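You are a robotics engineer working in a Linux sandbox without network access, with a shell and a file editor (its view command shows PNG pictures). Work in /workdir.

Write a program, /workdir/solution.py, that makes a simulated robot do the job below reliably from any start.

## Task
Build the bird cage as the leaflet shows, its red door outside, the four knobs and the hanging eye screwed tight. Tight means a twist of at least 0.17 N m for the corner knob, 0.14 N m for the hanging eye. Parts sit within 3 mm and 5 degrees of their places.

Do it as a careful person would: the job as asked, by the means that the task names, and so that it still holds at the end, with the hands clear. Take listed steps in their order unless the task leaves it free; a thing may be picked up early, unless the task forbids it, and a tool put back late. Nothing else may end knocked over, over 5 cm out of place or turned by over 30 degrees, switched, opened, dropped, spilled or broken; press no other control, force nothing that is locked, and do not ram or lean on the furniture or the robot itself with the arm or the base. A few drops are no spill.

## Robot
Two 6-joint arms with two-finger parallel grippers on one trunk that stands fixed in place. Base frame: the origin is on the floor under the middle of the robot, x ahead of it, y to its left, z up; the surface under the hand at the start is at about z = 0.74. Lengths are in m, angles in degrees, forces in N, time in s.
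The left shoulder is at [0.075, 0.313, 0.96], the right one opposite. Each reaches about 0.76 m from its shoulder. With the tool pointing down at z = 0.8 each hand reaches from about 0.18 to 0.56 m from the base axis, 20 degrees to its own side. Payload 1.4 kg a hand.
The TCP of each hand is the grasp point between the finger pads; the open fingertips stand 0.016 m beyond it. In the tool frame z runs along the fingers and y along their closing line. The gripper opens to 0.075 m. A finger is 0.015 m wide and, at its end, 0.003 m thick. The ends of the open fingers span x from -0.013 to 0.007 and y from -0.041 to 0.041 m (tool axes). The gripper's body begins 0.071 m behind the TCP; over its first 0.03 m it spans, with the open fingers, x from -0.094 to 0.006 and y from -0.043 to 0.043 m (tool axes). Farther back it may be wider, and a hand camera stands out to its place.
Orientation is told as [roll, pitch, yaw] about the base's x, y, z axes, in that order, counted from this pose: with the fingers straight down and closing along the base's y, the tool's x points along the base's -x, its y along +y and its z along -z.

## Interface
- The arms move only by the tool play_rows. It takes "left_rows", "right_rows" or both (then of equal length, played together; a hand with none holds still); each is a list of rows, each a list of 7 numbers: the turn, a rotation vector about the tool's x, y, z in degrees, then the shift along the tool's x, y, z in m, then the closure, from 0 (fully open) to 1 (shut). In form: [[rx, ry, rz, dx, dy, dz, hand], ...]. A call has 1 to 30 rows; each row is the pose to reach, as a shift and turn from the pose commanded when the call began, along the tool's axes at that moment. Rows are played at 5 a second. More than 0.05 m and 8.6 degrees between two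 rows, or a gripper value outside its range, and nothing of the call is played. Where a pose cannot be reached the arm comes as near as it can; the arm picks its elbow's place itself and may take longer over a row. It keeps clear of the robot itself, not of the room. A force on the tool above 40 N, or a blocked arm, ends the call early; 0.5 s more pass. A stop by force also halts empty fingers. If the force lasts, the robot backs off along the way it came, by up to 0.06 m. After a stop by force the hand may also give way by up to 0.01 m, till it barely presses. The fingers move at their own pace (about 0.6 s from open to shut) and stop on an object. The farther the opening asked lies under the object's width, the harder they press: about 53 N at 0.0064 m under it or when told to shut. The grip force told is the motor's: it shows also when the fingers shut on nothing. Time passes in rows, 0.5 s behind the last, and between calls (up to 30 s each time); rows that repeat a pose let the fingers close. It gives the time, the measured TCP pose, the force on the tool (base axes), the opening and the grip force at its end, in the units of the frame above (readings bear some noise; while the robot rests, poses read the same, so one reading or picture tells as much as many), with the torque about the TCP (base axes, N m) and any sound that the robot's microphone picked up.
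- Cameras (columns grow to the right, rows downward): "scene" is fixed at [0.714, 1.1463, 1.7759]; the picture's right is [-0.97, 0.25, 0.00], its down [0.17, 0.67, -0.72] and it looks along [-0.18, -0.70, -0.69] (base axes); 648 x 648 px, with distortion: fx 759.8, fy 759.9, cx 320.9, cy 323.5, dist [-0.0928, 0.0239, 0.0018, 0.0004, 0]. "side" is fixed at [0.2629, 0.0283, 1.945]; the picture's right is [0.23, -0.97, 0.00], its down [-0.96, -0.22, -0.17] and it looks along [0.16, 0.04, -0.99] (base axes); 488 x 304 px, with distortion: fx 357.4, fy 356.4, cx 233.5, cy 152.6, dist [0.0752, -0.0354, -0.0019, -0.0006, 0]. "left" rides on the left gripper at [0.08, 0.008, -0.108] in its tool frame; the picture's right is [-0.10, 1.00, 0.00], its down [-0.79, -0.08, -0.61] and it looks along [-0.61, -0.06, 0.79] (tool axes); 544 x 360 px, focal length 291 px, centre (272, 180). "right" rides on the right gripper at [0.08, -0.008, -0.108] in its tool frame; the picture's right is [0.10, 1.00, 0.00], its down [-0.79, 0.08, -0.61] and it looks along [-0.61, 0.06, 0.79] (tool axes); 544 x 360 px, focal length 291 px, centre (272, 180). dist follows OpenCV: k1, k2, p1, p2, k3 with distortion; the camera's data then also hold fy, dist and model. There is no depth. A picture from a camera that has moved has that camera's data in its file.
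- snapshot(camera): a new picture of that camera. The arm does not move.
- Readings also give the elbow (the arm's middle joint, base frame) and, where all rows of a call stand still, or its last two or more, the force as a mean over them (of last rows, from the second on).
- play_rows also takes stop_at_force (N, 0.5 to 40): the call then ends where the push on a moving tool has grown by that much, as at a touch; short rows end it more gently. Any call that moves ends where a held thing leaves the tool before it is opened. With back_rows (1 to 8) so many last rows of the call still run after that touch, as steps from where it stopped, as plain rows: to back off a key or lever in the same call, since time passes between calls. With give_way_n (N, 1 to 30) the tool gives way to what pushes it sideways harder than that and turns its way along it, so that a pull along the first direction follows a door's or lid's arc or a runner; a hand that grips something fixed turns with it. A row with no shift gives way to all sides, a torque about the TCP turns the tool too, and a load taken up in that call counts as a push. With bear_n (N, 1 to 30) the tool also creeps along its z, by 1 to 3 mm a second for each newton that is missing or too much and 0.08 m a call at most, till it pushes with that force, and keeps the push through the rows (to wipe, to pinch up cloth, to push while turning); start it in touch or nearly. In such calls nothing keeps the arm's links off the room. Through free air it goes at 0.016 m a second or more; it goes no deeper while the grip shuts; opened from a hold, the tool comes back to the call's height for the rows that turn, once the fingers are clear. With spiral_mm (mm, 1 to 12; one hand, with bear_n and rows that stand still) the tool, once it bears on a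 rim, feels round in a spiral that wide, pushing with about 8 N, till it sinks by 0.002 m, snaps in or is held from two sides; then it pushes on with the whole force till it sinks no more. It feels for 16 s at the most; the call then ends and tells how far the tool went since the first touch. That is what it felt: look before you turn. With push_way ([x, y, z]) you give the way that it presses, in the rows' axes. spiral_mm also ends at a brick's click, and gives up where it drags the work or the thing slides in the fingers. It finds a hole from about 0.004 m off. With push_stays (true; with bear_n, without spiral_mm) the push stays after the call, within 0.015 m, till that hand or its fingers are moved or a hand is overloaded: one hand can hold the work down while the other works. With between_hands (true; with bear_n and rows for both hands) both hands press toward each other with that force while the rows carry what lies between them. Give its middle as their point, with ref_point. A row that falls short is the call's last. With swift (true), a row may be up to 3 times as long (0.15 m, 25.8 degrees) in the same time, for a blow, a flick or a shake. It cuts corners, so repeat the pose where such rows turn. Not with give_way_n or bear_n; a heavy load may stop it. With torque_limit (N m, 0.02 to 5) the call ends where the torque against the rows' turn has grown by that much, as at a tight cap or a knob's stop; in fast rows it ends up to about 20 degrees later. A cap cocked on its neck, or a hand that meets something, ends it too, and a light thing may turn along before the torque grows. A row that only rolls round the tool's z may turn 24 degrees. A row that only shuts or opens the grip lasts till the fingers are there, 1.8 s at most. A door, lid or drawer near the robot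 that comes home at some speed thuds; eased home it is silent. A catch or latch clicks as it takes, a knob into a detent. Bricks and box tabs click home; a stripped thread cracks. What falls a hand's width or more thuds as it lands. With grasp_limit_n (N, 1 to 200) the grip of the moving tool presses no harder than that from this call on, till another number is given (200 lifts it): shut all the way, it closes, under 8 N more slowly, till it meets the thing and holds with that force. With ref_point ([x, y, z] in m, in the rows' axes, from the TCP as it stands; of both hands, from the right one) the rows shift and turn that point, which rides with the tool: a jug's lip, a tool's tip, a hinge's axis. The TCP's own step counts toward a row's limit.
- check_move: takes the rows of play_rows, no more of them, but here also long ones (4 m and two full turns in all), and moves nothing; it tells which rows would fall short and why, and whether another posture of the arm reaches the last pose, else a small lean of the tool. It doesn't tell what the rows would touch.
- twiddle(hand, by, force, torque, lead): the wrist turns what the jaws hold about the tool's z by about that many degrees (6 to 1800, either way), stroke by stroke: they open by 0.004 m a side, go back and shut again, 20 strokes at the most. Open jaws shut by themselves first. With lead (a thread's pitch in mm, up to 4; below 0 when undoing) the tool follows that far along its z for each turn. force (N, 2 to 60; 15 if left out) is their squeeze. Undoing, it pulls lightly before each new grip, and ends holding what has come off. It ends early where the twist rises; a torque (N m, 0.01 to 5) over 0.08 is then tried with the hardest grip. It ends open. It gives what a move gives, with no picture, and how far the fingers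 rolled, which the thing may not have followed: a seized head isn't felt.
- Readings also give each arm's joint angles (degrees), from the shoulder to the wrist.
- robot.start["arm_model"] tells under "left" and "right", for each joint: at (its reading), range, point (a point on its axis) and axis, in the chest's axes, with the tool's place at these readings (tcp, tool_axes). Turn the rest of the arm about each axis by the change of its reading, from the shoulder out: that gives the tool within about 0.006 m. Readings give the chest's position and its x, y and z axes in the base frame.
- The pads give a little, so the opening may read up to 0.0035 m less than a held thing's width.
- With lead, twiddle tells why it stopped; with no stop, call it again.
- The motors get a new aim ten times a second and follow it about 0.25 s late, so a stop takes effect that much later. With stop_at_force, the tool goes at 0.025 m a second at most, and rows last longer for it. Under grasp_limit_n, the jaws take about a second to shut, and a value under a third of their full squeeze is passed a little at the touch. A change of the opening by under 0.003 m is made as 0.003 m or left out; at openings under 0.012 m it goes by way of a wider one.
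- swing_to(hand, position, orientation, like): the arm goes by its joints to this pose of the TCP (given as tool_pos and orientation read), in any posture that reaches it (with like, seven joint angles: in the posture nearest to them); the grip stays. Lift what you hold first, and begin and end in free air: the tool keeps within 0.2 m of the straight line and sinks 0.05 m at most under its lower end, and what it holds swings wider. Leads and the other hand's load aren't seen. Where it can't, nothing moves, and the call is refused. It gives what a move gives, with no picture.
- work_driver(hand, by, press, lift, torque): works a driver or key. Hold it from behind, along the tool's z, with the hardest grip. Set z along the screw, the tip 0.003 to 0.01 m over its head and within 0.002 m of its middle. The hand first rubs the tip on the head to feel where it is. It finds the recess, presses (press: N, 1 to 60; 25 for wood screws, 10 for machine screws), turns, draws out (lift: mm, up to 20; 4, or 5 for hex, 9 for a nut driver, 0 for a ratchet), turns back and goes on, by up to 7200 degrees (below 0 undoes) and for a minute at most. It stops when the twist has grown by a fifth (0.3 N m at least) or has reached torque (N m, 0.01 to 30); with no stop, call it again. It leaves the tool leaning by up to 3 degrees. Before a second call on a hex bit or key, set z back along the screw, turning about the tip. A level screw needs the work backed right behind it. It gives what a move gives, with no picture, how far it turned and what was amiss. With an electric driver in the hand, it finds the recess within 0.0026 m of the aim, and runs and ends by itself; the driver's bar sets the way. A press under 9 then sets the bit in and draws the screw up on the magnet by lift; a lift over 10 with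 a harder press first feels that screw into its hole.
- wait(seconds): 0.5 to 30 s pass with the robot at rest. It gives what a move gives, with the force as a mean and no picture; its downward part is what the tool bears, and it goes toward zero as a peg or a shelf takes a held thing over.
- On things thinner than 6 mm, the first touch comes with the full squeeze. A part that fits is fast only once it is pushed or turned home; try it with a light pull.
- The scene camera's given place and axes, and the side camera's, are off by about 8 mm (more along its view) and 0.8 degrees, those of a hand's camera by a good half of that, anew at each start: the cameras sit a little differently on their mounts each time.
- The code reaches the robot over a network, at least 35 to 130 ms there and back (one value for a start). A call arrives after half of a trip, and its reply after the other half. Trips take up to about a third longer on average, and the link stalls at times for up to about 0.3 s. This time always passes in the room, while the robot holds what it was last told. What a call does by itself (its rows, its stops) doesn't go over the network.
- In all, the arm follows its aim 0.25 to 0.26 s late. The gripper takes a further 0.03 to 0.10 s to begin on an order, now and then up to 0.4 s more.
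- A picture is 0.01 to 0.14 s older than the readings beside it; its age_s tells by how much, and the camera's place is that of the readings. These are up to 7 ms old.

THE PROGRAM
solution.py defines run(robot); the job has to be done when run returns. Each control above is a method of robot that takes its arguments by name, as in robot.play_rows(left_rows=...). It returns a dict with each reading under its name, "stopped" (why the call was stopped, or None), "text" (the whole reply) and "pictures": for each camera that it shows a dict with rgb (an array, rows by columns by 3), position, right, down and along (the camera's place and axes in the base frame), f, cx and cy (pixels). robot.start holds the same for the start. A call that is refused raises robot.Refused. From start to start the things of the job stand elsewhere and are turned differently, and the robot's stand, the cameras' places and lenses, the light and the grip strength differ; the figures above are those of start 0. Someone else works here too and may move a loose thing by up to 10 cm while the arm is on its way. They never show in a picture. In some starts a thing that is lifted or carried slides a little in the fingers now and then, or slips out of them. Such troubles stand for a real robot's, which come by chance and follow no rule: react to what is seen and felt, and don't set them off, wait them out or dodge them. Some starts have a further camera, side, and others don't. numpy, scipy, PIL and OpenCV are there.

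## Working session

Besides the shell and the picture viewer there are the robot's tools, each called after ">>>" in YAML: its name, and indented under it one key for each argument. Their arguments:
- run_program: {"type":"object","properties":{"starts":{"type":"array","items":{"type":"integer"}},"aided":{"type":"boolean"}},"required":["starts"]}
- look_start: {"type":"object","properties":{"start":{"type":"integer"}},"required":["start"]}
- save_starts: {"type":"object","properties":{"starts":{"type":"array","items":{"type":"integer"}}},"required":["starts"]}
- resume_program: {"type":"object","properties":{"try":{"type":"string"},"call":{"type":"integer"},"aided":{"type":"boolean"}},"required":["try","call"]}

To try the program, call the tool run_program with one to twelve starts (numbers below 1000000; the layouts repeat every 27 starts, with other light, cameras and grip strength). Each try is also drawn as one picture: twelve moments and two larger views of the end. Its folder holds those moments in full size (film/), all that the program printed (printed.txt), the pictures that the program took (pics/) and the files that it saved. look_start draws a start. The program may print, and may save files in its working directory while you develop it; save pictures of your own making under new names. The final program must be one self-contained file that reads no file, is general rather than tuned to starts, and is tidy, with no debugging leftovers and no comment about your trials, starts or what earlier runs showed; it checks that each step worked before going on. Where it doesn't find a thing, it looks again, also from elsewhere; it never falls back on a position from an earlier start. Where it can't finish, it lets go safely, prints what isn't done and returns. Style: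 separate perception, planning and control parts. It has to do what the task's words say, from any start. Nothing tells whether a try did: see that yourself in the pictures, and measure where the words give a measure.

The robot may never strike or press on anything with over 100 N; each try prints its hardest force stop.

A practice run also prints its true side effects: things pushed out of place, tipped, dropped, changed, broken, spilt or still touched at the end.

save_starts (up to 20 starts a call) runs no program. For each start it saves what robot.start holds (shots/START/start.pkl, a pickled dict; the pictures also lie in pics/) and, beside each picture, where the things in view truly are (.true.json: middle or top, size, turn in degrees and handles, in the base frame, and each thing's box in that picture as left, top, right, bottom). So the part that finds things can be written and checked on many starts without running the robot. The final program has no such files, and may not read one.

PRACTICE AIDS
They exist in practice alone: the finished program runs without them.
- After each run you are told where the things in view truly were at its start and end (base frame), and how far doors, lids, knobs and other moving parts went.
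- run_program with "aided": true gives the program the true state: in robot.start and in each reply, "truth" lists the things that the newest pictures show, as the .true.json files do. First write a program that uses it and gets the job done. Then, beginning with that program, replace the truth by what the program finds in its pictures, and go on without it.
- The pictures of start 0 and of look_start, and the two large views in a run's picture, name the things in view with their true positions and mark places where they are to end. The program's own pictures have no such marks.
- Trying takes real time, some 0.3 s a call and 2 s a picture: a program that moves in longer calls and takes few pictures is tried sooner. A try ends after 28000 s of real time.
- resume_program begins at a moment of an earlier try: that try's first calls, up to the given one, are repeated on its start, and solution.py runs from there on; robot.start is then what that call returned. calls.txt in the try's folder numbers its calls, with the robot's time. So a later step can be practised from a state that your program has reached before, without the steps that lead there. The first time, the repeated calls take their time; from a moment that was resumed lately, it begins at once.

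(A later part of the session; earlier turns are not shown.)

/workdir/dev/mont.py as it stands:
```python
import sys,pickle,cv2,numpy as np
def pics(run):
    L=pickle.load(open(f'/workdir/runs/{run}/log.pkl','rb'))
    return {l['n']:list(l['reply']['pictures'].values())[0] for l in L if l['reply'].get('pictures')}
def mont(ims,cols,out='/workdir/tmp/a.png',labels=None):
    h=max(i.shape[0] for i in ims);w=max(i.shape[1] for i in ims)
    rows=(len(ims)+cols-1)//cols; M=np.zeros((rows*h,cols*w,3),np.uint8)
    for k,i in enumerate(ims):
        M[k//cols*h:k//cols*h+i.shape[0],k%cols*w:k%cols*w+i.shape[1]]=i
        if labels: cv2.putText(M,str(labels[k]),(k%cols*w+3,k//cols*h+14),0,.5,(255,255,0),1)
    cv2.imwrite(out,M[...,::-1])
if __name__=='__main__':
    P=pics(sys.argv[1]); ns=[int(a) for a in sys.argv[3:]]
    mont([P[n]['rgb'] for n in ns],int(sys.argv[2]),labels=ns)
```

```bash
cd /workdir; cat src/c_arm.py src/d_see.py
```

```text
# ---------------------------------------------------------------------------- geometry: the arms

LIMITS = np.array([[-148, 173], [-88, 118], [2, 175], [-88, 88], [2, 178], [-118, 118]]) * DEG
UPPER_ARM, FOREARM, WRIST_LINK = 0.264, np.array([-0.06, 0, 0.245]), 0.0741
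WRIST_TO_TCP = np.array([0.044, 0, 0.1663])
TOOL_DOWN = np.diag([-1.0, 1.0, -1.0])
FULL_OPENING = 0.075
# A finger's profile in mm: z, x of the straight edge, x of the flared edge, thickness, pad's setback.
FINGER = np.array([
    (13.8, 6.6, -5.4, 2.5, 0.2), (10.8, 6.5, -7.7, 3.3, 0.15), (5.8, 6.4, -12.4, 4.2, 0.15), (-2.2, 6.4, -19.8, 5.65, 0.35),
    (-12.2, 6.5, -28.2, 7.4, 0.9), (-22.2, 6.7, -37.1, 11.4, 1.5), (-32.2, 6.7, -44.8, 15.55, 1.8),
    (-44.2, 6.8, -53.5, 20.6, 1.9), (-56.0, 6.8, -88.0, 24.0, 1.9)])


def tool_axes(pitch, yaw, roll=0.0):
    """The tool leaning by pitch from straight down toward the heading yaw, rolled about its fingers."""
    return rot_z(yaw) @ rot_y(-pitch) @ TOOL_DOWN @ rot_z(roll)


def turns(axis, angles):
    """Rotation matrices about a coordinate axis, one for each angle."""
    R, i, j = np.zeros((len(angles), 3, 3)), (axis + 1) % 3, (axis + 2) % 3
    R[:, axis, axis], R[:, i, i], R[:, j, j] = 1, np.cos(angles), np.cos(angles)
    R[:, j, i], R[:, i, j] = np.sin(angles), -np.sin(angles)
    return R


def chain(a, b, radius, count):
    return [(*p, radius) for p in np.linspace(a, b, count)]


class Kinematics:
    """One arm's joints, and its links as balls."""

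    def __init__(self, hand):
        self.side = 1 if hand == "left" else -1
        self.shoulder = np.array([0.06, 0.3 * self.side, 0.96])
        self.mount = pose((0.0797, 0.0077 * self.side, -0.1085), Rotation.from_matrix([
            (-0.0975 * self.side, -0.787, -0.6092), (0.9952, -0.077 * self.side, -0.0597 * self.side),
            (0, -0.6121, 0.7907)]).as_matrix())
        body = [(x, y, -84, 20) for x in (-77, -44, -11) for y in (-27, 0, 27)] + [(-44, 0, z, 31) for z in (-118, -145, -172)]
        body += [(-82, 0, -110, 16), (88, 8 * self.side, -118, 19)] + chain((-8, 0, -121), (70, 7 * self.side, -119), 7, 8)
        links = [(1, chain((0, 0, 60), (0, 0, 264), 47, 5)), (2, chain((-45, 0, 30), (-60, 0, 215), 38, 6)),
                 (3, [(0, -12, 0, 36), (0, 12, 0, 36), (-52, 0, 30, 26), (-60, 0, 72, 36)]), (6, body)]
        self.link = np.concatenate([np.full(len(balls), link) for link, balls in links])
        self.balls = np.vstack([balls for _, balls in links]) * MM
        finger = []
        for z in (12.8, 9.5, 5.8, 1.5, -4, -11, -20, -31, -44, -57):
            front, back, thick = (np.interp(-z, -FINGER[:, 0], FINGER[:, k]) for k in (1, 2, 3))
            count = int((front - back) / max(thick, 5)) + 1
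            finger += chain((front - thick / 2, thick / 2, z), (back + thick / 2, thick / 2, z), thick / 2, count)
        self.finger = np.array(finger + [(-6, 12, -72, 13), (-44, 12, -72, 13), (-80, 12, -72, 13)]) * MM

    def frames(self, q):
        """For rows of joint angles, the axes and origins of the six links and the tool."""
        q = np.atleast_2d(q)
        R = [turns(2, -self.side * q[:, 0])]
        p = [np.tile(self.shoulder, (len(q), 1))]
        for k, offset in ((1, (0.02, 0, 0)), (2, (0, 0, UPPER_ARM)), (3, FOREARM)):
            p.append(p[-1] + R[-1] @ offset)
            R.append(R[-1] @ turns(1, q[:, k]))
        p += [p[-1] + R[-1][:, :, 2] * WRIST_LINK] * 2
        R.append(R[-1] @ turns(0, -self.side * q[:, 4]))
        R.append(R[-1] @ turns(1, q[:, 5]))
        R.append(R[-1] @ rot_x(self.side * math.pi / 2))
        p.append(p[-1] + R[-1] @ WRIST_TO_TCP)
        return np.stack(R, 1), np.stack(p, 1)

    def forward(self, q):
        R, p = self.frames(q)
        return pose(p[0, 6], R[0, 6])

    def jacobian(self, q):
        """The tool's shift and turn for each joint's turn."""
        R, p = (a[0] for a in self.frames(q))
        axes = np.array([-self.side * EZ, R[1, :, 1], R[2, :, 1], R[3, :, 1], -self.side * R[4, :, 0], R[5, :, 1]])
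        return np.vstack([np.cross(axes, p[6] - p[:6]).T, axes.T])

    def inverse(self, T):
        """Joint angles for a pose of the tool or a stack of them; nan where the arm is too short."""
        stack = T.reshape(-1, 4, 4)
        wrist = stack[:, :3, 3] - stack[:, :3, :3] @ WRIST_TO_TCP - self.shoulder
        heading = np.arctan2(wrist[:, 1], wrist[:, 0])
        R = turns(2, -heading) @ stack[:, :3, :3]
        sway = np.arccos(np.clip(-self.side * R[:, 1, 2], -1, 1))
        lean = wrap(np.arctan2(R[:, 0, 2], R[:, 2, 2]) - 2.2) + 2.2
        rest = turns(0, self.side * sway) @ turns(1, -lean) @ R @ rot_x(-self.side * math.pi / 2)
        out = np.hypot(wrist[:, 0], wrist[:, 1]) - 0.02 - WRIST_LINK * np.sin(lean)
        up, fore = wrist[:, 2] - WRIST_LINK * np.cos(lean), np.linalg.norm(FOREARM)
        cos = (out ** 2 + up ** 2 - UPPER_ARM ** 2 - fore ** 2) / (2 * UPPER_ARM * fore)
        bend = np.where(np.abs(cos) <= 1, np.arccos(np.clip(cos, -1, 1)), np.nan)
        shoulder = np.arctan2(out, up) - np.arctan2(fore * np.sin(bend), UPPER_ARM + fore * np.cos(bend))
        elbow = bend + math.atan2(-FOREARM[0], FOREARM[2])
        q = np.stack([-self.side * heading, shoulder, elbow, lean - shoulder - elbow, sway,
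                      np.arctan2(rest[:, 0, 2], rest[:, 0, 0])], 1)
        return q if T.ndim == 3 else q[0]

    def fingers(self, opening):
        one = self.finger + (0, opening / 2, 0, 0)
        return np.vstack([one, one * (1, -1, 1, 1)])

    def body(self, q, opening, extra=np.zeros((0, 4))):
        """The centres and radii of the balls of the links, the fingers and extra balls on the tool."""
        R, p = self.frames(q)
        balls = np.vstack([self.balls, self.fingers(opening), extra])
        link = np.concatenate([self.link, np.full(len(balls) - len(self.link), 6)])
        centres = np.empty((len(R), len(balls), 3))
        for k in (1, 2, 3, 6):
            centres[:, link == k] = balls[link == k, :3] @ R[:, k].transpose(0, 2, 1) + p[:, k, None]
        return centres, balls[:, 3]


def joint_room(q):
    """How far joint angles are from their stops and from a stretched elbow; negative when out of reach."""
    room = np.minimum(q - LIMITS[:, 0], LIMITS[:, 1] - q).min(-1)
    return np.nan_to_num(np.minimum(room, (q[..., 2] - 22 * DEG) / 2), nan=-1.0)


# ---------------------------------------------------------------------------- perception: edges

COLOURS = np.array([
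    (120, 110, 100), (105, 135, 160), (135, 72, 40), (66, 40, 35), (195, 150, 85), (195, 165, 115), (140, 105, 30),
    (40, 115, 45), (170, 140, 30), (170, 42, 38), (42, 40, 38), (195, 185, 165), (25, 15, 12)], float)


def tone(rgb):
    """Log brightness and two log colour ratios: light and colour cast only add to these."""
    logs = np.log(rgb + 12.0)
    return np.stack([logs @ (0.3, 0.5, 0.2), logs[..., 0] - logs[..., 1], logs[..., 2] - logs[..., 1]], -1)


TONES = tone(COLOURS)


class Picture:
    """A picture free of distortion, with the place that the robot gives for its camera."""

    def __init__(self, data):
        self.f, self.centre = float(data["f"]), np.array([data["cx"], data["cy"]], float) - 0.5
        self.rgb = np.asarray(data["rgb"])
        self.height, self.width = self.rgb.shape[:2]
        self.free = np.ones((self.height, self.width), np.uint8)
        if data.get("dist") is not None:
            K = np.array([[self.f, 0, self.centre[0]], [0, self.f, self.centre[1]], [0, 0, 1]])
            given = K.copy()
            given[1, 1] = data.get("fy", self.f)
            maps = cv2.initUndistortRectifyMap(given, np.array(data["dist"], float), None, K,
                                               (self.width, self.height), cv2.CV_32FC1)
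            self.rgb = cv2.remap(self.rgb, *maps, cv2.INTER_CUBIC)
            self.free = cv2.remap(self.free, *maps, cv2.INTER_NEAREST)
        self.free = cv2.erode(self.free, np.ones((5, 5), np.uint8), borderValue=0)
        self.smooth = cv2.GaussianBlur(self.rgb.astype(np.float32), (0, 0), 0.6)
        axes = np.array([data["right"], data["down"], data["along"]], float).T
        self.given = pose(data["position"], Rotation.from_matrix(axes).as_matrix())

    def project(self, points):
        """Pixels of points given in the camera's frame."""
        return points[..., :2] / np.maximum(points[..., 2:], 1e-3) * self.f + self.centre

    def rays(self, pixels):
        flat = (np.asarray(pixels, float) - self.centre) / self.f
        return np.concatenate([flat, np.ones_like(flat[..., :1])], -1)

    def shows(self, pixels):
        u, v = np.round(pixels).astype(int).T
        inside = (u >= 0) & (v >= 0) & (u < self.width) & (v < self.height)
        return inside & (self.free[v * inside, u * inside] > 0)


class Tracer:
    """Casts a picture's rays at shapes whose poses are given in the camera's frame."""

    def __init__(self, picture, placed):
        self.picture = picture
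        self.owner = np.concatenate([np.full(len(s.kind), i) for i, (s, _) in enumerate(placed)])
        self.first = np.cumsum([0] + [len(s.kind) for s, _ in placed])
        self.R = np.concatenate([T[:3, :3] @ s.R for s, T in placed])
        self.origin = -np.einsum("nji,nj->ni", self.R, np.vstack([apply(T, s.centre) for s, T in placed]))
        self.kind, self.half, self.bore, self.material = (
            np.concatenate([getattr(s, name) for s, _ in placed]) for name in ("kind", "half", "bore", "material"))
        corners = np.concatenate([apply(T, s.corners) for s, T in placed])
        pixels = picture.project(corners)
        self.lo, self.hi = pixels.min(1), pixels.max(1)
        size = np.array([picture.width, picture.height])
        self.live = np.flatnonzero((corners[..., 2].max(1) > 0) & (self.hi > 0).all(1) & (self.lo < size).all(1))

    def cast(self, pixels):
        """For each pixel the solid that is hit (-1 for none), its depth and the normal there."""
        lo, hi, u, v = self.lo[self.live], self.hi[self.live], pixels[:, :1], pixels[:, 1:]
        ray, j = np.nonzero((u >= lo[:, 0]) & (u <= hi[:, 0]) & (v >= lo[:, 1]) & (v <= hi[:, 1]))
        j = self.live[j]
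        o, half, kind = self.origin[j], self.half[j], self.kind[j]
        d = np.einsum("nji,nj->ni", self.R[j], self.picture.rays(pixels)[ray]) + 1e-12
        enter, leave = (-np.sign(d) * half - o) / d, (np.sign(d) * half - o) / d
        near, far = enter.max(1), leave.min(1)
        keep = np.flatnonzero((near < far) & (near > 0))
        ray, j, o, d, half, kind, near, far = (a[keep] for a in (ray, j, o, d, half, kind, near, far))
        face = enter[keep].argmax(1)
        normal = np.eye(3)[face] * -np.sign(d)
        k = np.flatnonzero(kind != BOX)
        flat = np.where((kind[k] == TUBE)[:, None], (1.0, 1.0, 0.0), 1.0)
        of, df = o[k] * flat, d[k] * flat
        a, b, c = (df * df).sum(1), (of * df).sum(1), (of * of).sum(1)
        outer, inner = b * b - a * (c - half[k, 0] ** 2), b * b - a * (c - self.bore[j[k]] ** 2)
        t_in, t_out = (-b - np.sqrt(np.abs(outer))) / a, (-b + np.sqrt(np.abs(outer))) / a
        t = np.maximum(near[k], t_in)
        hollow = (inner > 0) & (np.abs(t + b / a) < np.sqrt(np.abs(inner)) / a)
        t = np.where(hollow, (-b + np.sqrt(np.abs(inner))) / a, t)
        curved, radial = t > near[k], (of + t[:, None] * df) * np.where(hollow, -1, 1)[:, None]
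        normal[k[curved]] = radial[curved] / np.linalg.norm(radial[curved], axis=1, keepdims=True)
        near[k] = np.where((outer > 0) & (t < np.minimum(far[k], t_out)), t, np.inf)
        order = np.argsort(-near)
        order = order[np.isfinite(near[order])]
        best = np.full(len(pixels), -1)
        best[ray[order]] = order
        hit = best >= 0
        solid, depth, normals = np.full(len(pixels), -1), np.full(len(pixels), 9.0), np.zeros((len(pixels), 3))
        solid[hit], depth[hit] = j[best[hit]], near[best[hit]]
        normals[hit] = np.einsum("nij,nj->ni", self.R[solid[hit]], normal[best[hit]])
        return solid, depth, normals


class Marks:
    """Points on the visible edges of placed shapes, with the steps of tone expected across them."""

    def __init__(self, picture, placed, spacings):
        self.picture, columns = picture, []
        for i, ((shape, T), spacing) in enumerate(zip(placed, spacings)):
            if spacing:
                columns.append(self.spread(i, shape, T, spacing))
        self.body, self.line, self.share, self.solid, self.local, self.point, run = map(np.concatenate, zip(*columns))
        self.pixel = picture.project(self.point)
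        along = picture.project(self.point + 1e-3 * run) - self.pixel
        along /= np.linalg.norm(along, axis=1, keepdims=True) + 1e-12
        self.normal = along[:, ::-1] * (1, -1)
        self.keep(picture.shows(self.pixel))
        self.sort_out(Tracer(picture, placed))

    def spread(self, index, shape, T, spacing):
        A, B, solid, facing = shape.outline(inv(T)[:3, 3])
        a, b = apply(T, A), apply(T, B)
        f, w, h = self.picture.f, self.picture.width * 0.52, self.picture.height * 0.52
        start, end = np.zeros(len(A)), np.ones(len(A))
        for plane, least in (((0, 0, 1), 0.02), ((f, 0, w), 0), ((-f, 0, w), 0), ((0, f, h), 0), ((0, -f, h), 0)):
            da, db = a @ plane - least, b @ plane - least
            cut = da / (da - db + 1e-12)
            start, end = np.where(da < 0, np.maximum(start, cut), start), np.where(db < 0, np.minimum(end, cut), end)
            facing = facing & ((da > 0) | (db > 0))
        ends = [self.picture.project(a + (b - a) * s[:, None]) for s in (start, end)]
        length = np.linalg.norm(ends[1] - ends[0], axis=1) * (facing & (end > start))
        count = (length / spacing + np.arange(len(A)) * 0.618 % 1).astype(int)
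        line = np.repeat(np.arange(len(A)), count)
        share = (np.arange(len(line)) - np.repeat(np.cumsum(count) - count, count) + 0.5) / count[line]
        share = start[line] + share * (end - start)[line]
        local = A[line] + (B - A)[line] * share[:, None]
        return np.full(len(line), index), line, share, solid[line], local, apply(T, local), (b - a)[line]

    def keep(self, chosen):
        for name, value in list(vars(self).items()):
            if isinstance(value, np.ndarray):
                setattr(self, name, value[chosen])

    def sort_out(self, tracer):
        """Drops marks that are hidden or lie on no real edge."""
        n = len(self.pixel)
        reach = np.clip(0.0009 * self.picture.f / self.point[:, 2:], 0.35, 1.0)
        solid, depth, normal = tracer.cast(np.vstack([self.pixel - reach * self.normal, self.pixel + reach * self.normal]))
        material = np.where(solid >= 0, tracer.material[solid], UNKNOWN).reshape(2, n)
        own = solid.reshape(2, n) == tracer.first[self.body] + self.solid
        behind = depth.reshape(2, n) - self.point[:, 2]
        slack = 0.0015 + 3 * reach[:, 0] * self.point[:, 2] / self.picture.f
        visible = own.any(0) & (own | (behind > -slack)).all(0)
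        crease = (normal[:n] * normal[n:]).sum(1) < 0.7
        apart = (~own & (behind > 0.004)).any(0)
        self.sides = material.T
        self.keep(visible & (crease | apart | (material[0] != material[1])))

    def search(self, reach, count=4):
        """Along each mark's normal, the offsets of the likeliest edges and how well each fits."""
        step = 0.5 if reach <= 6 else 1.0
        margin = int(round(2 / step))
        offsets = np.arange(-int(reach / step) - margin, int(reach / step) + margin + 1) * step
        grid = self.pixel[:, None] + offsets[:, None] * self.normal[:, None]
        side = self.normal[:, None, ::-1] * (1.2, -1.2)
        strips = [cv2.remap(self.picture.smooth, (grid + k * side).astype(np.float32), None, cv2.INTER_LINEAR,
                            borderMode=cv2.BORDER_REPLICATE) for k in (-1, 0, 1)]
        profile, lag = sum(strips) / 3, int(round(1 / step))
        slope = np.zeros(profile.shape[:2])
        slope[:, lag:-lag] = np.linalg.norm(profile[:, 2 * lag:] - profile[:, :-2 * lag], axis=2)
        inner = slope[:, margin:-margin]
        before, after = slope[:, margin - 1:-margin - 1], slope[:, margin + 1:-margin + 1]
        row, col = np.nonzero((inner > before) & (inner >= after) & (inner > 6))
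        top, before, after = inner[row, col], before[row, col], after[row, col]
        offset = offsets[col + margin] + step * 0.5 * (before - after) / (before + after - 2 * top)
        first, second = profile[row, col], profile[row, col + 2 * margin]
        contrast = top / (np.linalg.norm(first + second, axis=1) / 2 + 60)
        aslant = np.linalg.norm(strips[2][row, col + margin] - strips[0][row, col + margin], axis=1) / (1.2 * top)
        fit = np.tanh(contrast / 0.15) * np.exp(-(aslant / 0.6) ** 2) * self.agreement(row, tone(second) - tone(first))
        fit *= self.picture.shows(grid[row, col + margin])
        order = np.lexsort((-fit, row))
        rank = np.arange(len(row)) - np.searchsorted(row[order], row[order])
        order, rank = order[rank < count], rank[rank < count]
        self.offsets, self.fits = np.zeros((2, len(self.pixel), count))
        self.offsets[row[order], rank], self.fits[row[order], rank] = offset[order], fit[order]

    def agreement(self, row, seen):
        """How well seen steps of tone agree with those between the materials on a mark's two sides."""
        sides = self.sides[row]
        scale = np.array([0.45, 0.12, 0.12])
        expected, seen = (TONES[sides[:, 1]] - TONES[sides[:, 0]]) / scale, seen / scale
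        size = (expected ** 2).sum(1)
        share = np.clip((seen * expected).sum(1) / (size + 1e-9), 0.4, 1.4)
        miss = ((seen - share[:, None] * expected) ** 2).sum(1) / (1.5 + 0.06 * size)
        fit = np.exp(-0.5 * miss) * np.where(sides[:, 0] == sides[:, 1], 0.6, 1.0)
        return np.where((sides == UNKNOWN).any(1), 0.5, fit)

    def slopes(self):
        """How fast each mark moves along its normal, in pixels, as its point moves in the camera's frame."""
        x, y, z = self.point.T
        nu, nv = self.normal.T
        return np.stack([nu, nv, -(nu * x + nv * y) / z], 1) * (self.picture.f / z)[:, None]
```

```bash
cd /workdir/dev; cat kit0.py lib2.py cal.py
```

```text
P=dict(plate=12,rim=8,rim_in=60,rim_w=20,rim_l=90,rod=2,rodx=100,rody=70,
 tray_floor=3,tray_wall=3,tray_h=14,sock_x=30,sock_y=20,sock_r=9,sock_b=5.5,ring_x=62,ring_y=32,ring_r=20,ring_b=17,ring_h=10,
 stile=10,top=12,bot=12,mid0=72,mid1=80,bar=1.3,pitch_s=12,pitch_l=12,
 groove=3.5,gdepth=3.5,pbore=2.6,perch_r=5,perch_R=6,cup_b=14,
 roof_t=8,roof_w=22,ridge_l=45,ridge_w=8,ridge_z=37,ridge_top=51,stud=3,hole=3,
 bx0=-280,bx1=40,by0=-100,by1=192,hold_h=35,hold_t=6,hold_g=3.5,hold_y0=12,hold_y1=0,ps_r=11,ps_h=15,dh_y0=134,dh_y1=168,dh_w=5,dh_h=18,dh_g=2.5,dh_t=5,
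 tx0=-330,tx1=370,ty0=-830,ty1=350,
 knob_r=11,knob_h=16,neck_r=5,neck_h=21,ball_z=24,ball_r=5,nut_r=10,nut_h=12,ring_z=26,eye_R=14,eye_r=2.2,
 door_t=4,door_s=8,door_b=8,door_top=16,handle_w=7,handle_z0=52,handle_z1=66,door_p=9,
 way_w=20,way_g=29,way_h=75,guide_t=10,guide_in=22)
def panel(w,n,P,pitch):
    s=Shape(); i=w-P['stile']
    for k in(-1,1): s.box((k*w,k*i),(-3,3),(0,151),WOOD)
    for z in((0,P['bot']),(P['mid0'],P['mid1']),(151-P['top'],151)): s.box((-i,i),(-3,3),z,WOOD)
    for k in range(n):
        x=(k-(n-1)/2)*pitch; s.tube((x,0,P['bot']),(x,0,151-P['top']),P['bar'],CANE,rims=False,edges=P.get('bars',0))
    return s
def kit(P):
    K={}
    s=Shape().box((-115,115),(-85,85),(0,P['plate']),WOOD); z=(P['plate'],P['plate']+P['rim'])
    for k in(-1,1):
        s.box((-P['rim_l'],P['rim_l']),(k*P['rim_in'],k*(P['rim_in']+P['rim_w'])),z,WOOD)
        s.box((k*(P['rim_in']+30),k*(P['rim_in']+30+P['rim_w'])),(30-P['rim_l'],P['rim_l']-30),z,WOOD)
        for j in(-1,1): s.tube((k*P['rodx'],j*P['rody'],P['plate']),(k*P['rodx'],j*P['rody'],196),P['rod'],BRASS,rims=False)
    K['base']=s
    w=P['tray_wall']; s=Shape().box((-89+w,89-w),(-59+w,59-w),(0,P['tray_floor']),GREEN)
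    for k in(-1,1):
        s.box((-89,89),(k*59,k*(59-w)),(0,P['tray_h']),GREEN).box((k*89,k*(89-w)),(-59+w,59-w),(0,P['tray_h']),GREEN)
        s.tube((k*P['sock_x'],k*P['sock_y'],P['tray_floor']),(k*P['sock_x'],k*P['sock_y'],26),P['sock_r'],GREEN,P['sock_b'])
        s.tube((k*P['ring_x'],-k*P['ring_y'],P['tray_floor']),(k*P['ring_x'],-k*P['ring_y'],P['ring_h']),P['ring_r'],GREEN,P['ring_b'])
    K['tray']=s
    K['short']=panel(63,8,P,P['pitch_s']);K['long']=panel(93,13,P,P['pitch_l']);K['doorway']=panel(93,13,P,P['pitch_l'])
    c=10-P['gdepth'];s=Shape().box((-c,c),(-c,c),(0,160),DARK)
    for k in(-1,1):
        for j in(-1,1): s.box((k*P['groove'],k*10),(j*P['groove'],j*10),(0,160),DARK)
    K['post']=s
    K['perch']=Shape().tube((0,0,0),(0,0,73),P['perch_r'],CANE).tube((-30,0,79-P['perch_R']),(30,0,79-P['perch_R']),P['perch_R'],CANE)
    K['cup']=Shape().tube((0,0,0),(0,0,30),16,YELLOW,P['cup_b']).tube((0,0,0),(0,0,2),P['cup_b'],YELLOW,edges=False)
    w=P['roof_w'];s=Shape()
    for k in(-1,1): s.box((-115,115),(k*85,k*(85-w)),(0,P['roof_t']),WOOD).box((k*115,k*(115-w)),(w-85,85-w),(0,P['roof_t']),WOOD)
    for k in(-1,1):
        for j in(-1,1): s.tube((k*100,j*70,P['roof_t']),(k*100,j*70,P['roof_t']+.05),P['hole'],HOLE)
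    s.box((-P['ridge_l'],P['ridge_l']),(-P['ridge_w'],P['ridge_w']),(P['ridge_z'],P['ridge_top']),WOOD).tube((0,0,P['ridge_top']),(0,0,63),P['stud'],BRASS,rims=False)
    K['roof']=s
    s=Shape().box((P['bx0'],P['bx1']),(P['by0'],P['by1']),(0,8),PINE).box((P['tx0'],P['tx1']),(P['ty0'],P['ty1']),(-25,0),TABLE)
    for x,w in((0,93),(-68+P.get('dw',-2),93),(-120,63),(-180,63)):
        for k in(-1,1):
            for j in(-1,1): s.box((x+j*P['hold_g'],x+j*(P['hold_g']+P['hold_t'])),(k*(w-P['hold_y0']),k*(w+P['hold_y1'])),(8,8+P['hold_h']),PINE)
    for x in(-120,-200): s.tube((x,148,8),(x,148,8+P['ps_h']),P['ps_r'],PINE,5.5)
    for y in(P['dh_y0'],P['dh_y1']):
        for j in(-1,1): s.box((P.get('dh_x',0)+j*P['dh_g'],P.get('dh_x',0)+j*(P['dh_g']+P['dh_t'])),(y-P['dh_w'],y+P['dh_w']),(8,8+P['dh_h']),PINE)
    K['rack']=s
    K['knob']=Shape().tube((0,0,0),(0,0,P['knob_h']),P['knob_r'],DARK).tube((0,0,P['knob_h']),(0,0,P['neck_h']),P['neck_r'],DARK,edges=False).ball((0,0,P['ball_z']),P['ball_r'],DARK)
    s=Shape().tube((0,0,0),(0,0,P['nut_h']),P['nut_r'],BRASS)
    a=np.arange(17)*np.pi/8; pts=np.stack([P['eye_R']*np.sin(a),0*a,P['ring_z']+P['eye_R']*np.cos(a)],1)
    for p,q in zip(pts,pts[1:]): s.tube(p,q,P['eye_r'],BRASS,rims=False)
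    K['eye']=s
    t=(-P['door_t']/2,P['door_t']/2); i=26-P['door_s']; s=Shape()
    for k in(-1,1): s.box((k*26,k*i),t,(0,66),RED)
    s.box((-i,i),t,(0,P['door_b']),RED).box((-i,i),t,(66-P['door_top'],66),RED).box((-P['handle_w'],P['handle_w']),(t[1]-24,t[0]),(P['handle_z0'],P['handle_z1']),RED)
    for k in(-1,0,1): s.tube((k*P['door_p'],0,P['door_b']),(k*P['door_p'],0,66-P['door_top']),P['bar'],CANE,rims=False)
    K['door']=s
    return {k:v.done() for k,v in K.items()}
import pickle,time
class X:
    def __init__(s,robot):
        s.r=robot; s.last=dict(robot.start); s.log=[]; s.n=0; s.K={h:Kinematics(h) for h in HANDS}
        s.cmd={h:s.K[h].inverse(s.meas(h)) for h in HANDS}; s.grip={h:0.0 for h in HANDS}
    def meas(s,h): return pose(s.last[h+'_tool_pos'],Rotation.from_euler('xyz',s.last[h+'_orientation'],degrees=True).as_matrix()@TOOL_DOWN)
    def q(s,h): return np.delete(np.array(s.last[h+'_joint angles']),2)*DEG
    def call(s,name,tag='',**k):
        t=time.time(); r=getattr(s.r,name)(**k); s.n+=1
        s.last.update({a:b for a,b in r.items() if a!='pictures'})
        s.log.append(dict(n=s.n,name=name,tag=tag,args=k,reply=r,cmd=dict(s.cmd),dt=time.time()-t)); return r
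    def sync(s,h):
        T=s.meas(h); T[:3,3]=T[:3,3].round(3); o=np.round(s.last[h+'_orientation'],1)
        s.cmd[h]=s.K[h].inverse(pose(T[:3,3],Rotation.from_euler('xyz',o,degrees=True).as_matrix()@TOOL_DOWN))
        return s.call('swing_to',hand=h,position=T[:3,3].tolist(),orientation=o.tolist())
    def play(s,paths,tag='',**k):
        n=max(len(p) for p in paths.values())
        for i in range(0,n,30):
            rows={}
            for h,p in paths.items():
                T0=inv(s.K[h].forward(s.cmd[h])); qs=[p[min(j,len(p)-1)] for j in range(i,min(n,i+30))]
                D=[T0@s.K[h].forward(q) for q in qs]
                rows[h+'_rows']=[[*map(float,rotvec(d[:3,:3])/DEG),*map(float,d[:3,3]),s.grip[h]] for d in D]; s.cmd[h]=qs[-1]
            r=s.call('play_rows',tag,**rows,**k)
            if r['stopped']:
                print('STOP',r['stopped'])
                for h in paths: s.cmd[h]=s.K[h].inverse(s.meas(h))
                break
        return r
    def line(s,h,q1,ease=True,q0=None):
        q0=s.cmd[h] if q0 is None else q0; n=1
        while True:
            u=np.arange(n+1)/n; u=u*u*(3-2*u) if ease else u
            Q=q0+u[:,None]*(q1-q0); T=[s.K[h].forward(q) for q in Q]
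            if all(np.linalg.norm(gap(a,b)[:3])<.045 and np.linalg.norm(gap(a,b)[3:])<8*DEG for a,b in zip(T,T[1:])): return list(Q[1:])
            n+=1
    def snap(s,c,tag=''): return s.call('snapshot',tag=tag,camera=c)
    def save(s): pickle.dump(s.log,open('log.pkl','wb'))
import pickle,json,glob,sys,time
for f in('a_geom','b_shape','c_arm','d_see'): exec(open(f'/workdir/src/{f}.py').read())
exec(open('/workdir/dev/kit0.py').read())
from mont import mont
def truth(start):
    T={}
    for f in glob.glob(f'/workdir/shots/{start}/pics/*.true.json'):
        for t in json.load(open(f))['things']: T[(t['name'],tuple(t['centre']))]=t
    nm={'cage base':'base','cage floor insert':'tray','short cage panel':'short','long cage panel':'long','doorway cage panel':'doorway','corner post':'post','perch':'perch','seed cup':'cup','cage roof':'roof','cage door':'door'}
    B=[]
    for t in T.values():
        n=nm[t['name']];c=t['centre'];M=flat_pose(c[0],c[1],t['yaw']*DEG,t['foot_top_z'][0])
        if n=='doorway': M[0,3]+=.005
        if n=='door':
            R=rot_z(t['yaw']*DEG)@rot_x(69*DEG); M=pose(c,R)@pose((0,.01,-.033))
        if n=='long': B.append(['rack',flat_pose(c[0],c[1],0)])
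        B.append([n,M])
    return B
def maskfingers(pic,h):
    poly=np.array([(40,310),(180,145),(208,150),(210,335),(268,335),(270,295),(350,290),(338,135),(362,135),(525,310),(525,360),(40,360)])
    if h=='right': poly=np.array([(544-u,v) for u,v in poly])
    m=np.zeros_like(pic.free);cv2.fillPoly(m,[poly],1);m=cv2.dilate(m,np.ones((21,21),'uint8'));pic.free[m>0]=0
def draw(pic,M,k=2,res=None):
    im=cv2.resize((255*(pic.rgb/255.)**.8).astype('uint8'),None,fx=k,fy=k,interpolation=cv2.INTER_CUBIC)
    for i,(p,n) in enumerate(zip(M.pixel,M.normal)):
        q=(p+.5)*k-.5; t=n[::-1]*(1,-1)*k*.7
        col=(0,255,255) if res is None or res[i]>.3 else (255,0,255)
        cv2.line(im,tuple(((q-t)*16).astype(int)),tuple(((q+t)*16).astype(int)),col,1,cv2.LINE_AA,4)
    return im
def coarse(M,J,cov,sig,rng,n=600,rounds=4):
    L=np.linalg.cholesky(cov); mu=np.zeros(len(cov)); C=np.eye(len(cov)); A=(J@L).astype('f')
    sub=rng.permutation(len(J))[:400]; A=A[sub]; off=M.offsets[sub].astype('f'); fit=M.fits[sub].astype('f')
    for r in range(rounds):
        Z=mu+rng.standard_normal((n,len(cov)))@np.linalg.cholesky(C).T
        s=sig*.7**r; d=Z.astype('f')@A.T
        sc=(fit[None]/(1+((d[:,:,None]-off[None])/s)**2)).max(2).sum(1)-.3*(Z**2).sum(1)
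        top=Z[np.argsort(-sc)[:n//20]]; mu=top.mean(0); C=np.cov(top.T)*1.5+1e-4*np.eye(len(cov))
    return L@mu
def refine(M,J,info,x0,d,sigs):
    for s in sigs:
        r=M.offsets-(J@d)[:,None]; w=M.fits/(1+(r/s)**2)**2; k=w.argmax(1); i=np.arange(len(k)); w=w[i,k]
        H=J.T@(J*w[:,None])/s**2+info; d=np.linalg.solve(H,J.T@(w*M.offsets[i,k])/s**2-info@x0)
    return d,w,r[i,k],H
def fitcam(pic,C0,B,K,sd=(.008,)*3+(.05,)*3,stages=(30,12,5,3),C=None,sp=5):
    rng=np.random.default_rng(0); C=C0 if C is None else C; cov=np.diag(np.array(sd)**2)
    for st,reach in enumerate(stages):
        placed=[(K[n],inv(C)@T) for n,T in B]
        M=Marks(pic,placed,[sp]*len(B)); M.search(reach,6 if reach>6 else 3)
        g=M.slopes()@C[:3,:3].T; J=-np.hstack([g,np.cross(M.point@C[:3,:3].T,g)])
        d=coarse(M,J,cov*(reach/30)**2,reach/5,rng) if reach>6 else np.zeros(6)
        d,w,r,H=refine(M,J,np.linalg.inv(cov),gap(C,C0),d,[reach/6,reach/8,reach/8] if reach>6 else [1.5,1,.7,.7])
        C=nudge(C,d)
    return C,M,w,r
def load(run):
    L=pickle.load(open(f'/workdir/runs/{run}/log.pkl','rb')); out={}; last=None
    for l in L:
        if l['name']=='snapshot':
            h=l['args']['camera']; pic=Picture(l['reply']['pictures'][h]); pic.hand=h; pic.tag=l['tag']; pic.read=last
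            if h in HANDS: maskfingers(pic,h)
            out[l['n']]=pic
        else: last=l['reply']
    return out
```

```bash
cd /workdir/dev; cat fing2.py am2.py am3.py mont.py e7.py; ls /workdir/shots/0 /workdir/shots/0/pics; cat /workdir/shots/0/pics/000_scene.true.json | head -c 2500
```

```text
from fing import *
Z=np.array([16,13,8,0,-10,-20,-30,-42.])
# outer front edge x,y ; inner back edge x,y ; tip
tp=np.r_[np.full(8,3.5),[2.5,3,4.5,6,10,14,18,22],[-6,-8,-10,-14,-20,-28,-38,-55],np.zeros(8)]
def wire(tp,op):
    A=[];B=[];S=[]
    for s in(-1,1):
        o=np.stack([tp[:8],s*(tp[8:16]+op*500),Z],1)*MM; i=np.stack([tp[16:24],s*(tp[24:32]+op*500),Z],1)*MM
        A+=list(o[:-1]);B+=list(o[1:]);S+=[s]*7
        if op>.025: A+=list(i[:-1]);B+=list(i[1:]);S+=[-s]*7
        A+=[np.array([tp[0],s*op*500,16])*MM];B+=[o[0]];S+=[0]
    A,B,S=map(np.array,(A,B,S)); n=np.maximum(2,(np.linalg.norm((A-B)[:,2:],axis=1)*0+6).astype(int))
    k=np.repeat(np.arange(len(A)),n); f=(np.arange(len(k))%6+.5)/6
    return A[k]+(B-A)[k]*f[:,None],(B-A)[k],S[k]
def marks(pic,M,tp,op):
    Pt,run,S=wire(tp,op); m=Marks.__new__(Marks); m.picture=pic; m.point=apply(inv(M),Pt); m.pixel=pic.project(m.point)
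    al=pic.project(apply(inv(M),Pt+1e-3*run))-m.pixel; al/=np.linalg.norm(al,axis=1,keepdims=True); m.normal=al[:,::-1]*(1,-1)
    fl=np.where(S==0,-np.sign(m.normal[:,1]),np.sign(m.normal[:,0])*S); m.normal*=fl[:,None]; m.Pt=Pt
    m.agreement=lambda row,seen: np.tanh(np.maximum(seen[:,0],0)/.4)
    return m
data=[]
for h,ns in(('left',(37,39,41,43,45)),('right',(49,51,53,55,57))):
    for n in ns:
        p=pics[n];p.free[:]=1;data.append((p,('6',h),p.read[h+'_opening']))
Ms={k:NOM[k[1]].copy() for _,k,_ in data}
def solve(data,Ms,tp,stages,freetp):
    keys=list(Ms)
    for reach,s in stages:
        n=32+6*len(keys);H=np.zeros((n,n));b=np.zeros(n)
        H[:32,:32]=np.diag(np.r_[np.full(8,1/9),np.full(16,1/100),np.full(8,1/.3)])*(1 if freetp else 1e9); b[24:32]=-tp[24:32]/.3*freetp
        D=np.diff(np.eye(8),2,axis=0)
        for o,wt in((0,20),(24,20)): H[o:o+8,o:o+8]+=wt*D.T@D; b[o:o+8]-=wt*D.T@D@tp[o:o+8]*freetp
        for j,k in enumerate(keys):
            I=np.diag([1/.005**2]*3+[1/.008**2]*3);H[32+6*j:38+6*j,32+6*j:38+6*j]=I;b[32+6*j:38+6*j]=-I@gap(Ms[k],NOM[k[1]])
        blocks=[]
        for p,k,op in data:
            M=Ms[k];m=marks(p,M,tp,op);m.search(reach,3);g=m.slopes()@M[:3,:3].T
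            J=np.zeros((len(g),n));j=32+6*keys.index(k);J[:,j:j+6]=-np.hstack([g,np.cross(m.Pt-M[:3,3],g)])
            if freetp:
              for i in range(32): J[:,i]=((wire(tp+np.eye(32)[i],op)[0]-m.Pt)*g).sum(1)
            blocks.append((m,J))
        d=np.zeros(n)
        for sg in(3*s,2*s,s,s,s):
            H2=H.copy();b2=b.copy();rr=[]
            for m,J in blocks:
                r=m.offsets-(J@d)[:,None];w=m.fits/(1+(r/sg)**2)**2;k=w.argmax(1);i=np.arange(len(k));w=w[i,k]
                H2+=J.T@(J*w[:,None])/sg**2;b2+=J.T@(w*m.offsets[i,k])/sg**2;rr.append(w.mean())
            d=np.linalg.solve(H2,b2)
        tp=tp+d[:32]
        for j,k in enumerate(keys): Ms[k]=nudge(Ms[k],d[32+6*j:38+6*j])
    return tp,np.array(rr)
tp,rr=solve(data,Ms,tp,[(20,5),(12,3),(8,2),(5,1),(3,.5),(3,.4),(3,.4)],True)
print(tp.reshape(4,8),rr)
for k in Ms: g=gap(Ms[k],NOM[k[1]]);print(k,g[:3]*1e3,g[3:]/DEG)
G=[];D2=[]
for s in range(40):
    d=pickle.load(open(f'../shots/{s}/start.pkl','rb'))
    for h in HANDS:
        p=Picture(d['pictures'][h]);M={(s,h):NOM[h].copy()};_,rr=solve([(p,(s,h),.075)],M,tp,[(25,6),(15,4),(8,2),(4,1),(3,.4)],False)
        g=gap(M[s,h],NOM[h]);G.append(np.r_[g[:3]*1e3,g[3:]/DEG,rr])
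G=np.array(G);print(np.sort(G[:,6]));ok=G[:,6]>.4
for i in(0,1): print(G[i::2][ok[i::2]].mean(0),G[i::2][ok[i::2]].std(0))
print(np.abs(G[ok]).max(0))
pickle.dump((Z,tp,NOM),open('../tmp/finger.pkl','wb'))
from cal import *
np.set_printoptions(precision=2,suppress=True,linewidth=200)
MASS=[(1,(0,0,.13),.6),(2,(-.05,0,.12),.6),(3,(0,0,.04),.35),(5,(0,0,0),.35),(6,(-.04,0,-.11),.7)]
def grav(K,q):
    R,p=(a[0] for a in K.frames(q)); axes=np.array([-K.side*EZ,R[1,:,1],R[2,:,1],R[3,:,1],-K.side*R[4,:,0],R[5,:,1]]); t=np.zeros(6)
    for k,c,m in MASS:
        x=p[k]+R[k]@c
        for j in range(min(k+1,6)): t[j]+=axes[j]@np.cross(x-p[j],-9.8*m*EZ)
    return t
for s in(1,2,3):
  D=pickle.load(open(f'../tmp/am{s}.pkl','rb')); L=pickle.load(open(f'../runs/007_start{s}/log.pkl','rb'))
  for h in HANDS:
    K=Kinematics(h); d=[x for x in D if x['hand']==h]
    sg={}; pq=None; b=np.zeros(6)
    for l in L:
        if l['name']!='snapshot':
            r=l['reply']; q=np.delete(np.array(r[h+'_joint angles']),2)
            if pq is not None: b=np.clip(b+(q-pq)/.2,-1,1)
            pq=q
        sg[l['n']]=b.copy()
    for x in d: x['q']=K.inverse(x['tool']); x['g']=grav(K,x['q']); x['s']=sg[x['n']]
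    def model(p,x,mode):
        q=x['q'].copy()
        if 'o' in mode: q+=p[6:12]
        if 'g' in mode: q+=p[12:18]*x['g']
        if 'b' in mode: q+=p[18:24]*x['s']
        if 's' in mode: q+=p[30:36]*(x['q']-np.array([0,.5,1.5,.5,1.5,0]))
        T=K.forward(q)@K.mount@pose(p[:3],rot(p[3:6]))
        if 'w' in mode: T=nudge(pose(K.shoulder),p[24:30])@pose(-K.shoulder)@T
        return T
    for x in d:
        c=np.linalg.inv(x['H'])*1.0+np.diag([.0005**2]*3+[.002**2]*3); x['W']=np.linalg.cholesky(np.linalg.inv(c)).T
    for mode in('e','o','og','ogb','ogbw','ogbs'):
        f=lambda p:np.r_[np.concatenate([x['W']@gap(x['C'],model(p,x,mode)) for x in d]),p*5]
        r=optimize.least_squares(f,np.zeros(36),loss='soft_l1',x_scale=.01,max_nfev=12); p=r.x
        G=np.array([gap(x['C'],model(p,x,mode)) for x in d])
        print(s,h,mode.ljust(5),'mad',1.48*np.median(np.abs(G[:,:3]),0)*1e3,1.48*np.median(np.abs(G[:,3:]),0)/DEG,round(r.cost))
        if mode=='ogb': print('    E',p[:3]*1e3,p[3:6]/DEG,'off',p[6:12]/DEG,'\n    sag',p[12:18]/DEG,'back',p[18:24]/DEG)
print(np.mean([x['g'] for x in d],0),np.std([x['g'] for x in d],0))
exec(open('am2.py').read().split('for s in(1')[0])
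def getdata(s,h):
    D=pickle.load(open(f'../tmp/am{s}.pkl','rb')); L=LL[s]
    K=Kinematics(h); d=[x for x in D if x['hand']==h]; sg={}; pq=None; b=np.zeros(6)
    for l in L:
        if l['name']!='snapshot':
            r=l['reply']; q=np.delete(np.array(r[h+'_joint angles']),2)
            if pq is not None: b=np.clip(b+(q-pq)/.2,-1,1)
            pq=q
        sg[l['n']]=b.copy()
    for x in d:
        x['q']=K.inverse(x['tool']); x['g']=grav(K,x['q']); x['s']=sg[x['n']]
        c=np.linalg.inv(x['H'])*1.0+np.diag([.0003**2]*3+[.001**2]*3); x['W']=np.linalg.cholesky(np.linalg.inv(c)).T
    return K,d
LL={s:[{k:({a:b for a,b in v.items() if a!='pictures'} if k=='reply' else v) for k,v in l.items()} for l in pickle.load(open(f'../runs/007_start{s}/log.pkl','rb'))] for s in(1,2,3)}
def model(K,p,d):
    q=np.array([x['q'] for x in d]); g=np.array([x['g'] for x in d]); sg=np.array([x['s'] for x in d])
    qq=q+p[6:12]+p[12:18]*g+p[18:24]*sg+p[30:36]*(q-np.array([0,.5,1.5,.5,1.5,0]))+p[36:42]*np.tanh(g/.03)+p[42:48]*np.sin(q)+p[48:54]*np.cos(q)
    R,o=K.frames(qq); T=np.tile(np.eye(4),(len(q),1,1)); T[:,:3,:3]=R[:,6]; T[:,:3,3]=o[:,6]+np.einsum('nij,j->ni',R[:,1],p[54:57])+np.einsum('nij,j->ni',R[:,2],p[57:60])
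    return nudge(pose(K.shoulder),p[24:30])@pose(-K.shoulder)@T@K.mount@pose(p[:3],rot(p[3:6]))
IDX=dict(e=range(6),o=range(6,12),g=range(12,18),b=range(18,24),t=range(24,27),r=range(27,30),s=range(30,36),p=range(36,42),c=range(42,54),l=range(54,60))
def fit(K,d,mode):
    idx=np.concatenate([list(IDX[m]) for m in mode]); p=np.zeros(60); W=np.array([x['W'] for x in d])
    def res(p): return np.array([gap(x['C'],T) for x,T in zip(d,model(K,p,d))])
    for it in range(10):
        G=res(p); r=np.einsum('nij,nj->ni',W,G); w=1/(1+(r**2).sum(1)/(12 if it>3 else 1000))
        J=np.stack([np.einsum('nij,nj->ni',W,res(p+np.eye(60)[i]*1e-6)-G)/1e-6 for i in idx],-1)
        H=np.einsum('n,nij,nik->jk',w,J,J)+np.eye(len(idx))*100; p[idx]-=np.linalg.solve(H,np.einsum('n,nij,ni->j',w,J,r)+100*p[idx])
    return p,G,np.log(1+(r**2).sum(1)/12).mean()
if __name__=='__main__':
  for s in(1,2,3):
    for h in HANDS:
        K,d=getdata(s,h); print(s,h,' '.join(f'{m}:{fit(K,d,m)[2]:.2f}' for m in('eot','eotb','eotbr','eotbg','eotbp','eotbs','eotbc','eotbl','eotbgpsl')))
        p,G,c=fit(K,d,'eotbgp'); print('   mad',1.48*np.median(np.abs(G[:,:3]),0)*1e3,1.48*np.median(np.abs(G[:,3:]),0)/DEG,'E',p[:3]*1e3,p[3:6]/DEG,'t',p[24:27]*1e3,'\n   off',p[6:12]/DEG,'sag',p[12:18]/DEG,'back',p[18:24]/DEG,'play',p[36:42]/DEG)
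import sys,pickle,cv2,numpy as np
def pics(run):
    L=pickle.load(open(f'/workdir/runs/{run}/log.pkl','rb'))
    return {l['n']:list(l['reply']['pictures'].values())[0] for l in L if l['reply'].get('pictures')}
def mont(ims,cols,out='/workdir/tmp/a.png',labels=None):
    h=max(i.shape[0] for i in ims);w=max(i.shape[1] for i in ims)
    rows=(len(ims)+cols-1)//cols; M=np.zeros((rows*h,cols*w,3),np.uint8)
    for k,i in enumerate(ims):
        M[k//cols*h:k//cols*h+i.shape[0],k%cols*w:k%cols*w+i.shape[1]]=i
        if labels: cv2.putText(M,str(labels[k]),(k%cols*w+3,k//cols*h+14),0,.5,(255,255,0),1)
    cv2.imwrite(out,M[...,::-1])
if __name__=='__main__':
    P=pics(sys.argv[1]); ns=[int(a) for a in sys.argv[3:]]
    mont([P[n]['rgb'] for n in ns],int(sys.argv[2]),labels=ns)
def run(robot):
    x=X(robot); np.set_printoptions(precision=2,suppress=True,linewidth=200); h='left'; K=x.K[h]
    x.sync(h)
    T0=pose([.45,.3,1.05],tool_axes(45*DEG,-20*DEG)); T1=pose([.42,.33,1.08],tool_axes(40*DEG,-10*DEG,.1)); q0,q1=K.inverse(T0),K.inverse(T1)
    print((q0-q1)/DEG)
    def swing(q):
        T=K.forward(q); x.cmd[h]=q
        x.call('swing_to',hand=h,position=T[:3,3].tolist(),orientation=Rotation.from_matrix(T[:3,:3]@TOOL_DOWN).as_euler('xyz',degrees=True).tolist())
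    def err(): 
        g=gap(x.meas(h),K.forward(x.cmd[h])); return np.r_[g[:3]*1e3,g[3:]/DEG,(K.inverse(x.meas(h))-x.cmd[h])/DEG]
    def stat(t,f,n=8):
        E=[]
        for i in range(n):
            x.play({h:x.line(h,q1)}); t0=x.last['clock']; f(); E.append(err())
        print(t,round(x.last['clock']-t0,1),'\n  mean',np.mean(E,0),'\n  std ',np.std(E,0))
    lin=lambda n:[q1+(q0-q1)*k/n for k in range(1,n+1)]
    stat('fast',lambda:x.play({h:lin(2)}))
    stat('fast+hold',lambda:x.play({h:lin(2)+[q0]*4}))
    stat('slow',lambda:x.play({h:lin(20)}))
    stat('expo',lambda:x.play({h:[q0+(q1-q0)*.6**k for k in range(1,14)]+[q0]}))
    stat('force',lambda:x.play({h:lin(2)},stop_at_force=35))
    stat('swing',lambda:swing(q0))
    for i in range(24): swing(x.cmd[h]+np.array([1,1,-1,1,1,1])*.1*DEG); print('sw',x.last['clock'],err())
    for i in range(12): x.play({h:[x.cmd[h]+np.array([1,1,-1,1,1,1])*.001*DEG]}); print('tiny',x.last['clock'],err())
    x.save()
/workdir/shots/0:
pics
start.pkl

/workdir/shots/0/pics:
000_left.json
000_left.png
000_left.true.json
000_right.json
000_right.png
000_right.true.json
000_scene.json
000_scene.png
000_scene.true.json
000_side.json
000_side.png
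000_side.true.json
{"time_s": 0.0, "things": [{"name": "cage base", "centre": [0.56, 0.186, 0.838], "size": [0.23, 0.17, 0.196], "yaw": 28.0, "tilt": 0, "foot_top_z": [0.74, 0.936], "box": [189, 252, 345, 431]}, {"name": "cage floor insert", "centre": [0.395, -0.085, 0.753], "size": [0.178, 0.118, 0.026], "yaw": -90.0, "tilt": 0, "foot_top_z": [0.74, 0.766], "box": [282, 238, 356, 302]}, {"name": "short cage panel", "centre": [0.45, 0.43, 0.823], "size": [0.126, 0.006, 0.151], "yaw": -90.0, "tilt": 0, "foot_top_z": [0.748, 0.899], "box": [352, 375, 382, 495]}, {"name": "short cage panel", "centre": [0.51, 0.43, 0.823], "size": [0.126, 0.006, 0.151], "yaw": -90.0, "tilt": 0, "foot_top_z": [0.748, 0.899], "box": [317, 383, 343, 503]}, {"name": "doorway cage panel", "centre": [0.565, 0.43, 0.823], "size": [0.186, 0.016, 0.151], "yaw": -90.0, "tilt": 0, "foot_top_z": [0.748, 0.899], "box": [275, 376, 309, 528]}, {"name": "long cage panel", "centre": [0.63, 0.43, 0.823], "size": [0.186, 0.006, 0.151], "yaw": -90.0, "tilt": 0, "foot_top_z": [0.748, 0.899], "box": [237, 383, 271, 537]}, {"name": "cage door", "centre": [0.57, 0.566, 0.753], "size": [0.052, 0.024, 0.066], "yaw": 143.0, "tilt": 69, "foot_top_z": [0.73, 0.776], "box": [291, 526, 339, 570]}, {"name": "corner post", "centre": [0.38, 0.515, 0.828], "size": [0.02, 0.02, 0.16], "yaw": -90.0, "tilt": 0, "foot_top_z": [0.748, 0.908], "box": [414, 427, 440, 502]}, {"name": "corner post", "centre": [0.38, 0.458, 0.828], "size": [0.02, 0.02, 0.16], "yaw": -90.0, "tilt": 0, "foot_top_z": [0.748, 0.908], "box": [402, 399, 426, 474]}, {"name": "corner post", "centre": [0.38, 0.401, 0.828], "size": [0.02, 0.02, 0.16], "yaw": -90.0, "tilt": 0, "foot_top_z": [0.748, 0.908], "box": [392, 372, 413, 447]}, {"name": "corner post", "centre":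 [0.38, 0.344, 0.828], "size": [0.02, 0.02, 0.16], "yaw": -90.0, "tilt": 0, "foot_top_z": [0.748, 0.908], "box": [381, 347, 401, 422]}, {"name": "perch", "centre": [0.43, 0.578, 0.787], "size": [0.06, 0.012, 0.079], "yaw": -90.0, "tilt": 0, "foot_top_z": [0.748, 0.827], "box": [398, 492, 420, 534]}, {"name": "seed cup", "centre": [0.476, -0.306, 0.755], "size": [0.032, 0.032, 0.03], "yaw": 52.0, "tilt": 0, "foot_top_z": [0.74, 0.77], "box": [253, 206, 267, 223]}, {"name": "perch", "centre": [0.51, 0.578, 0.787], "size": [0.06, 0.012, 0.079], "yaw": -90.0, "tilt": 0, "foot_top_z": [0.748, 0.827], "box": [347, 503, 366, 547]}, {"name": "seed cup", "centre": [0.376, -0.309, 0.755], "size": [0.032, 0.032, 0
```

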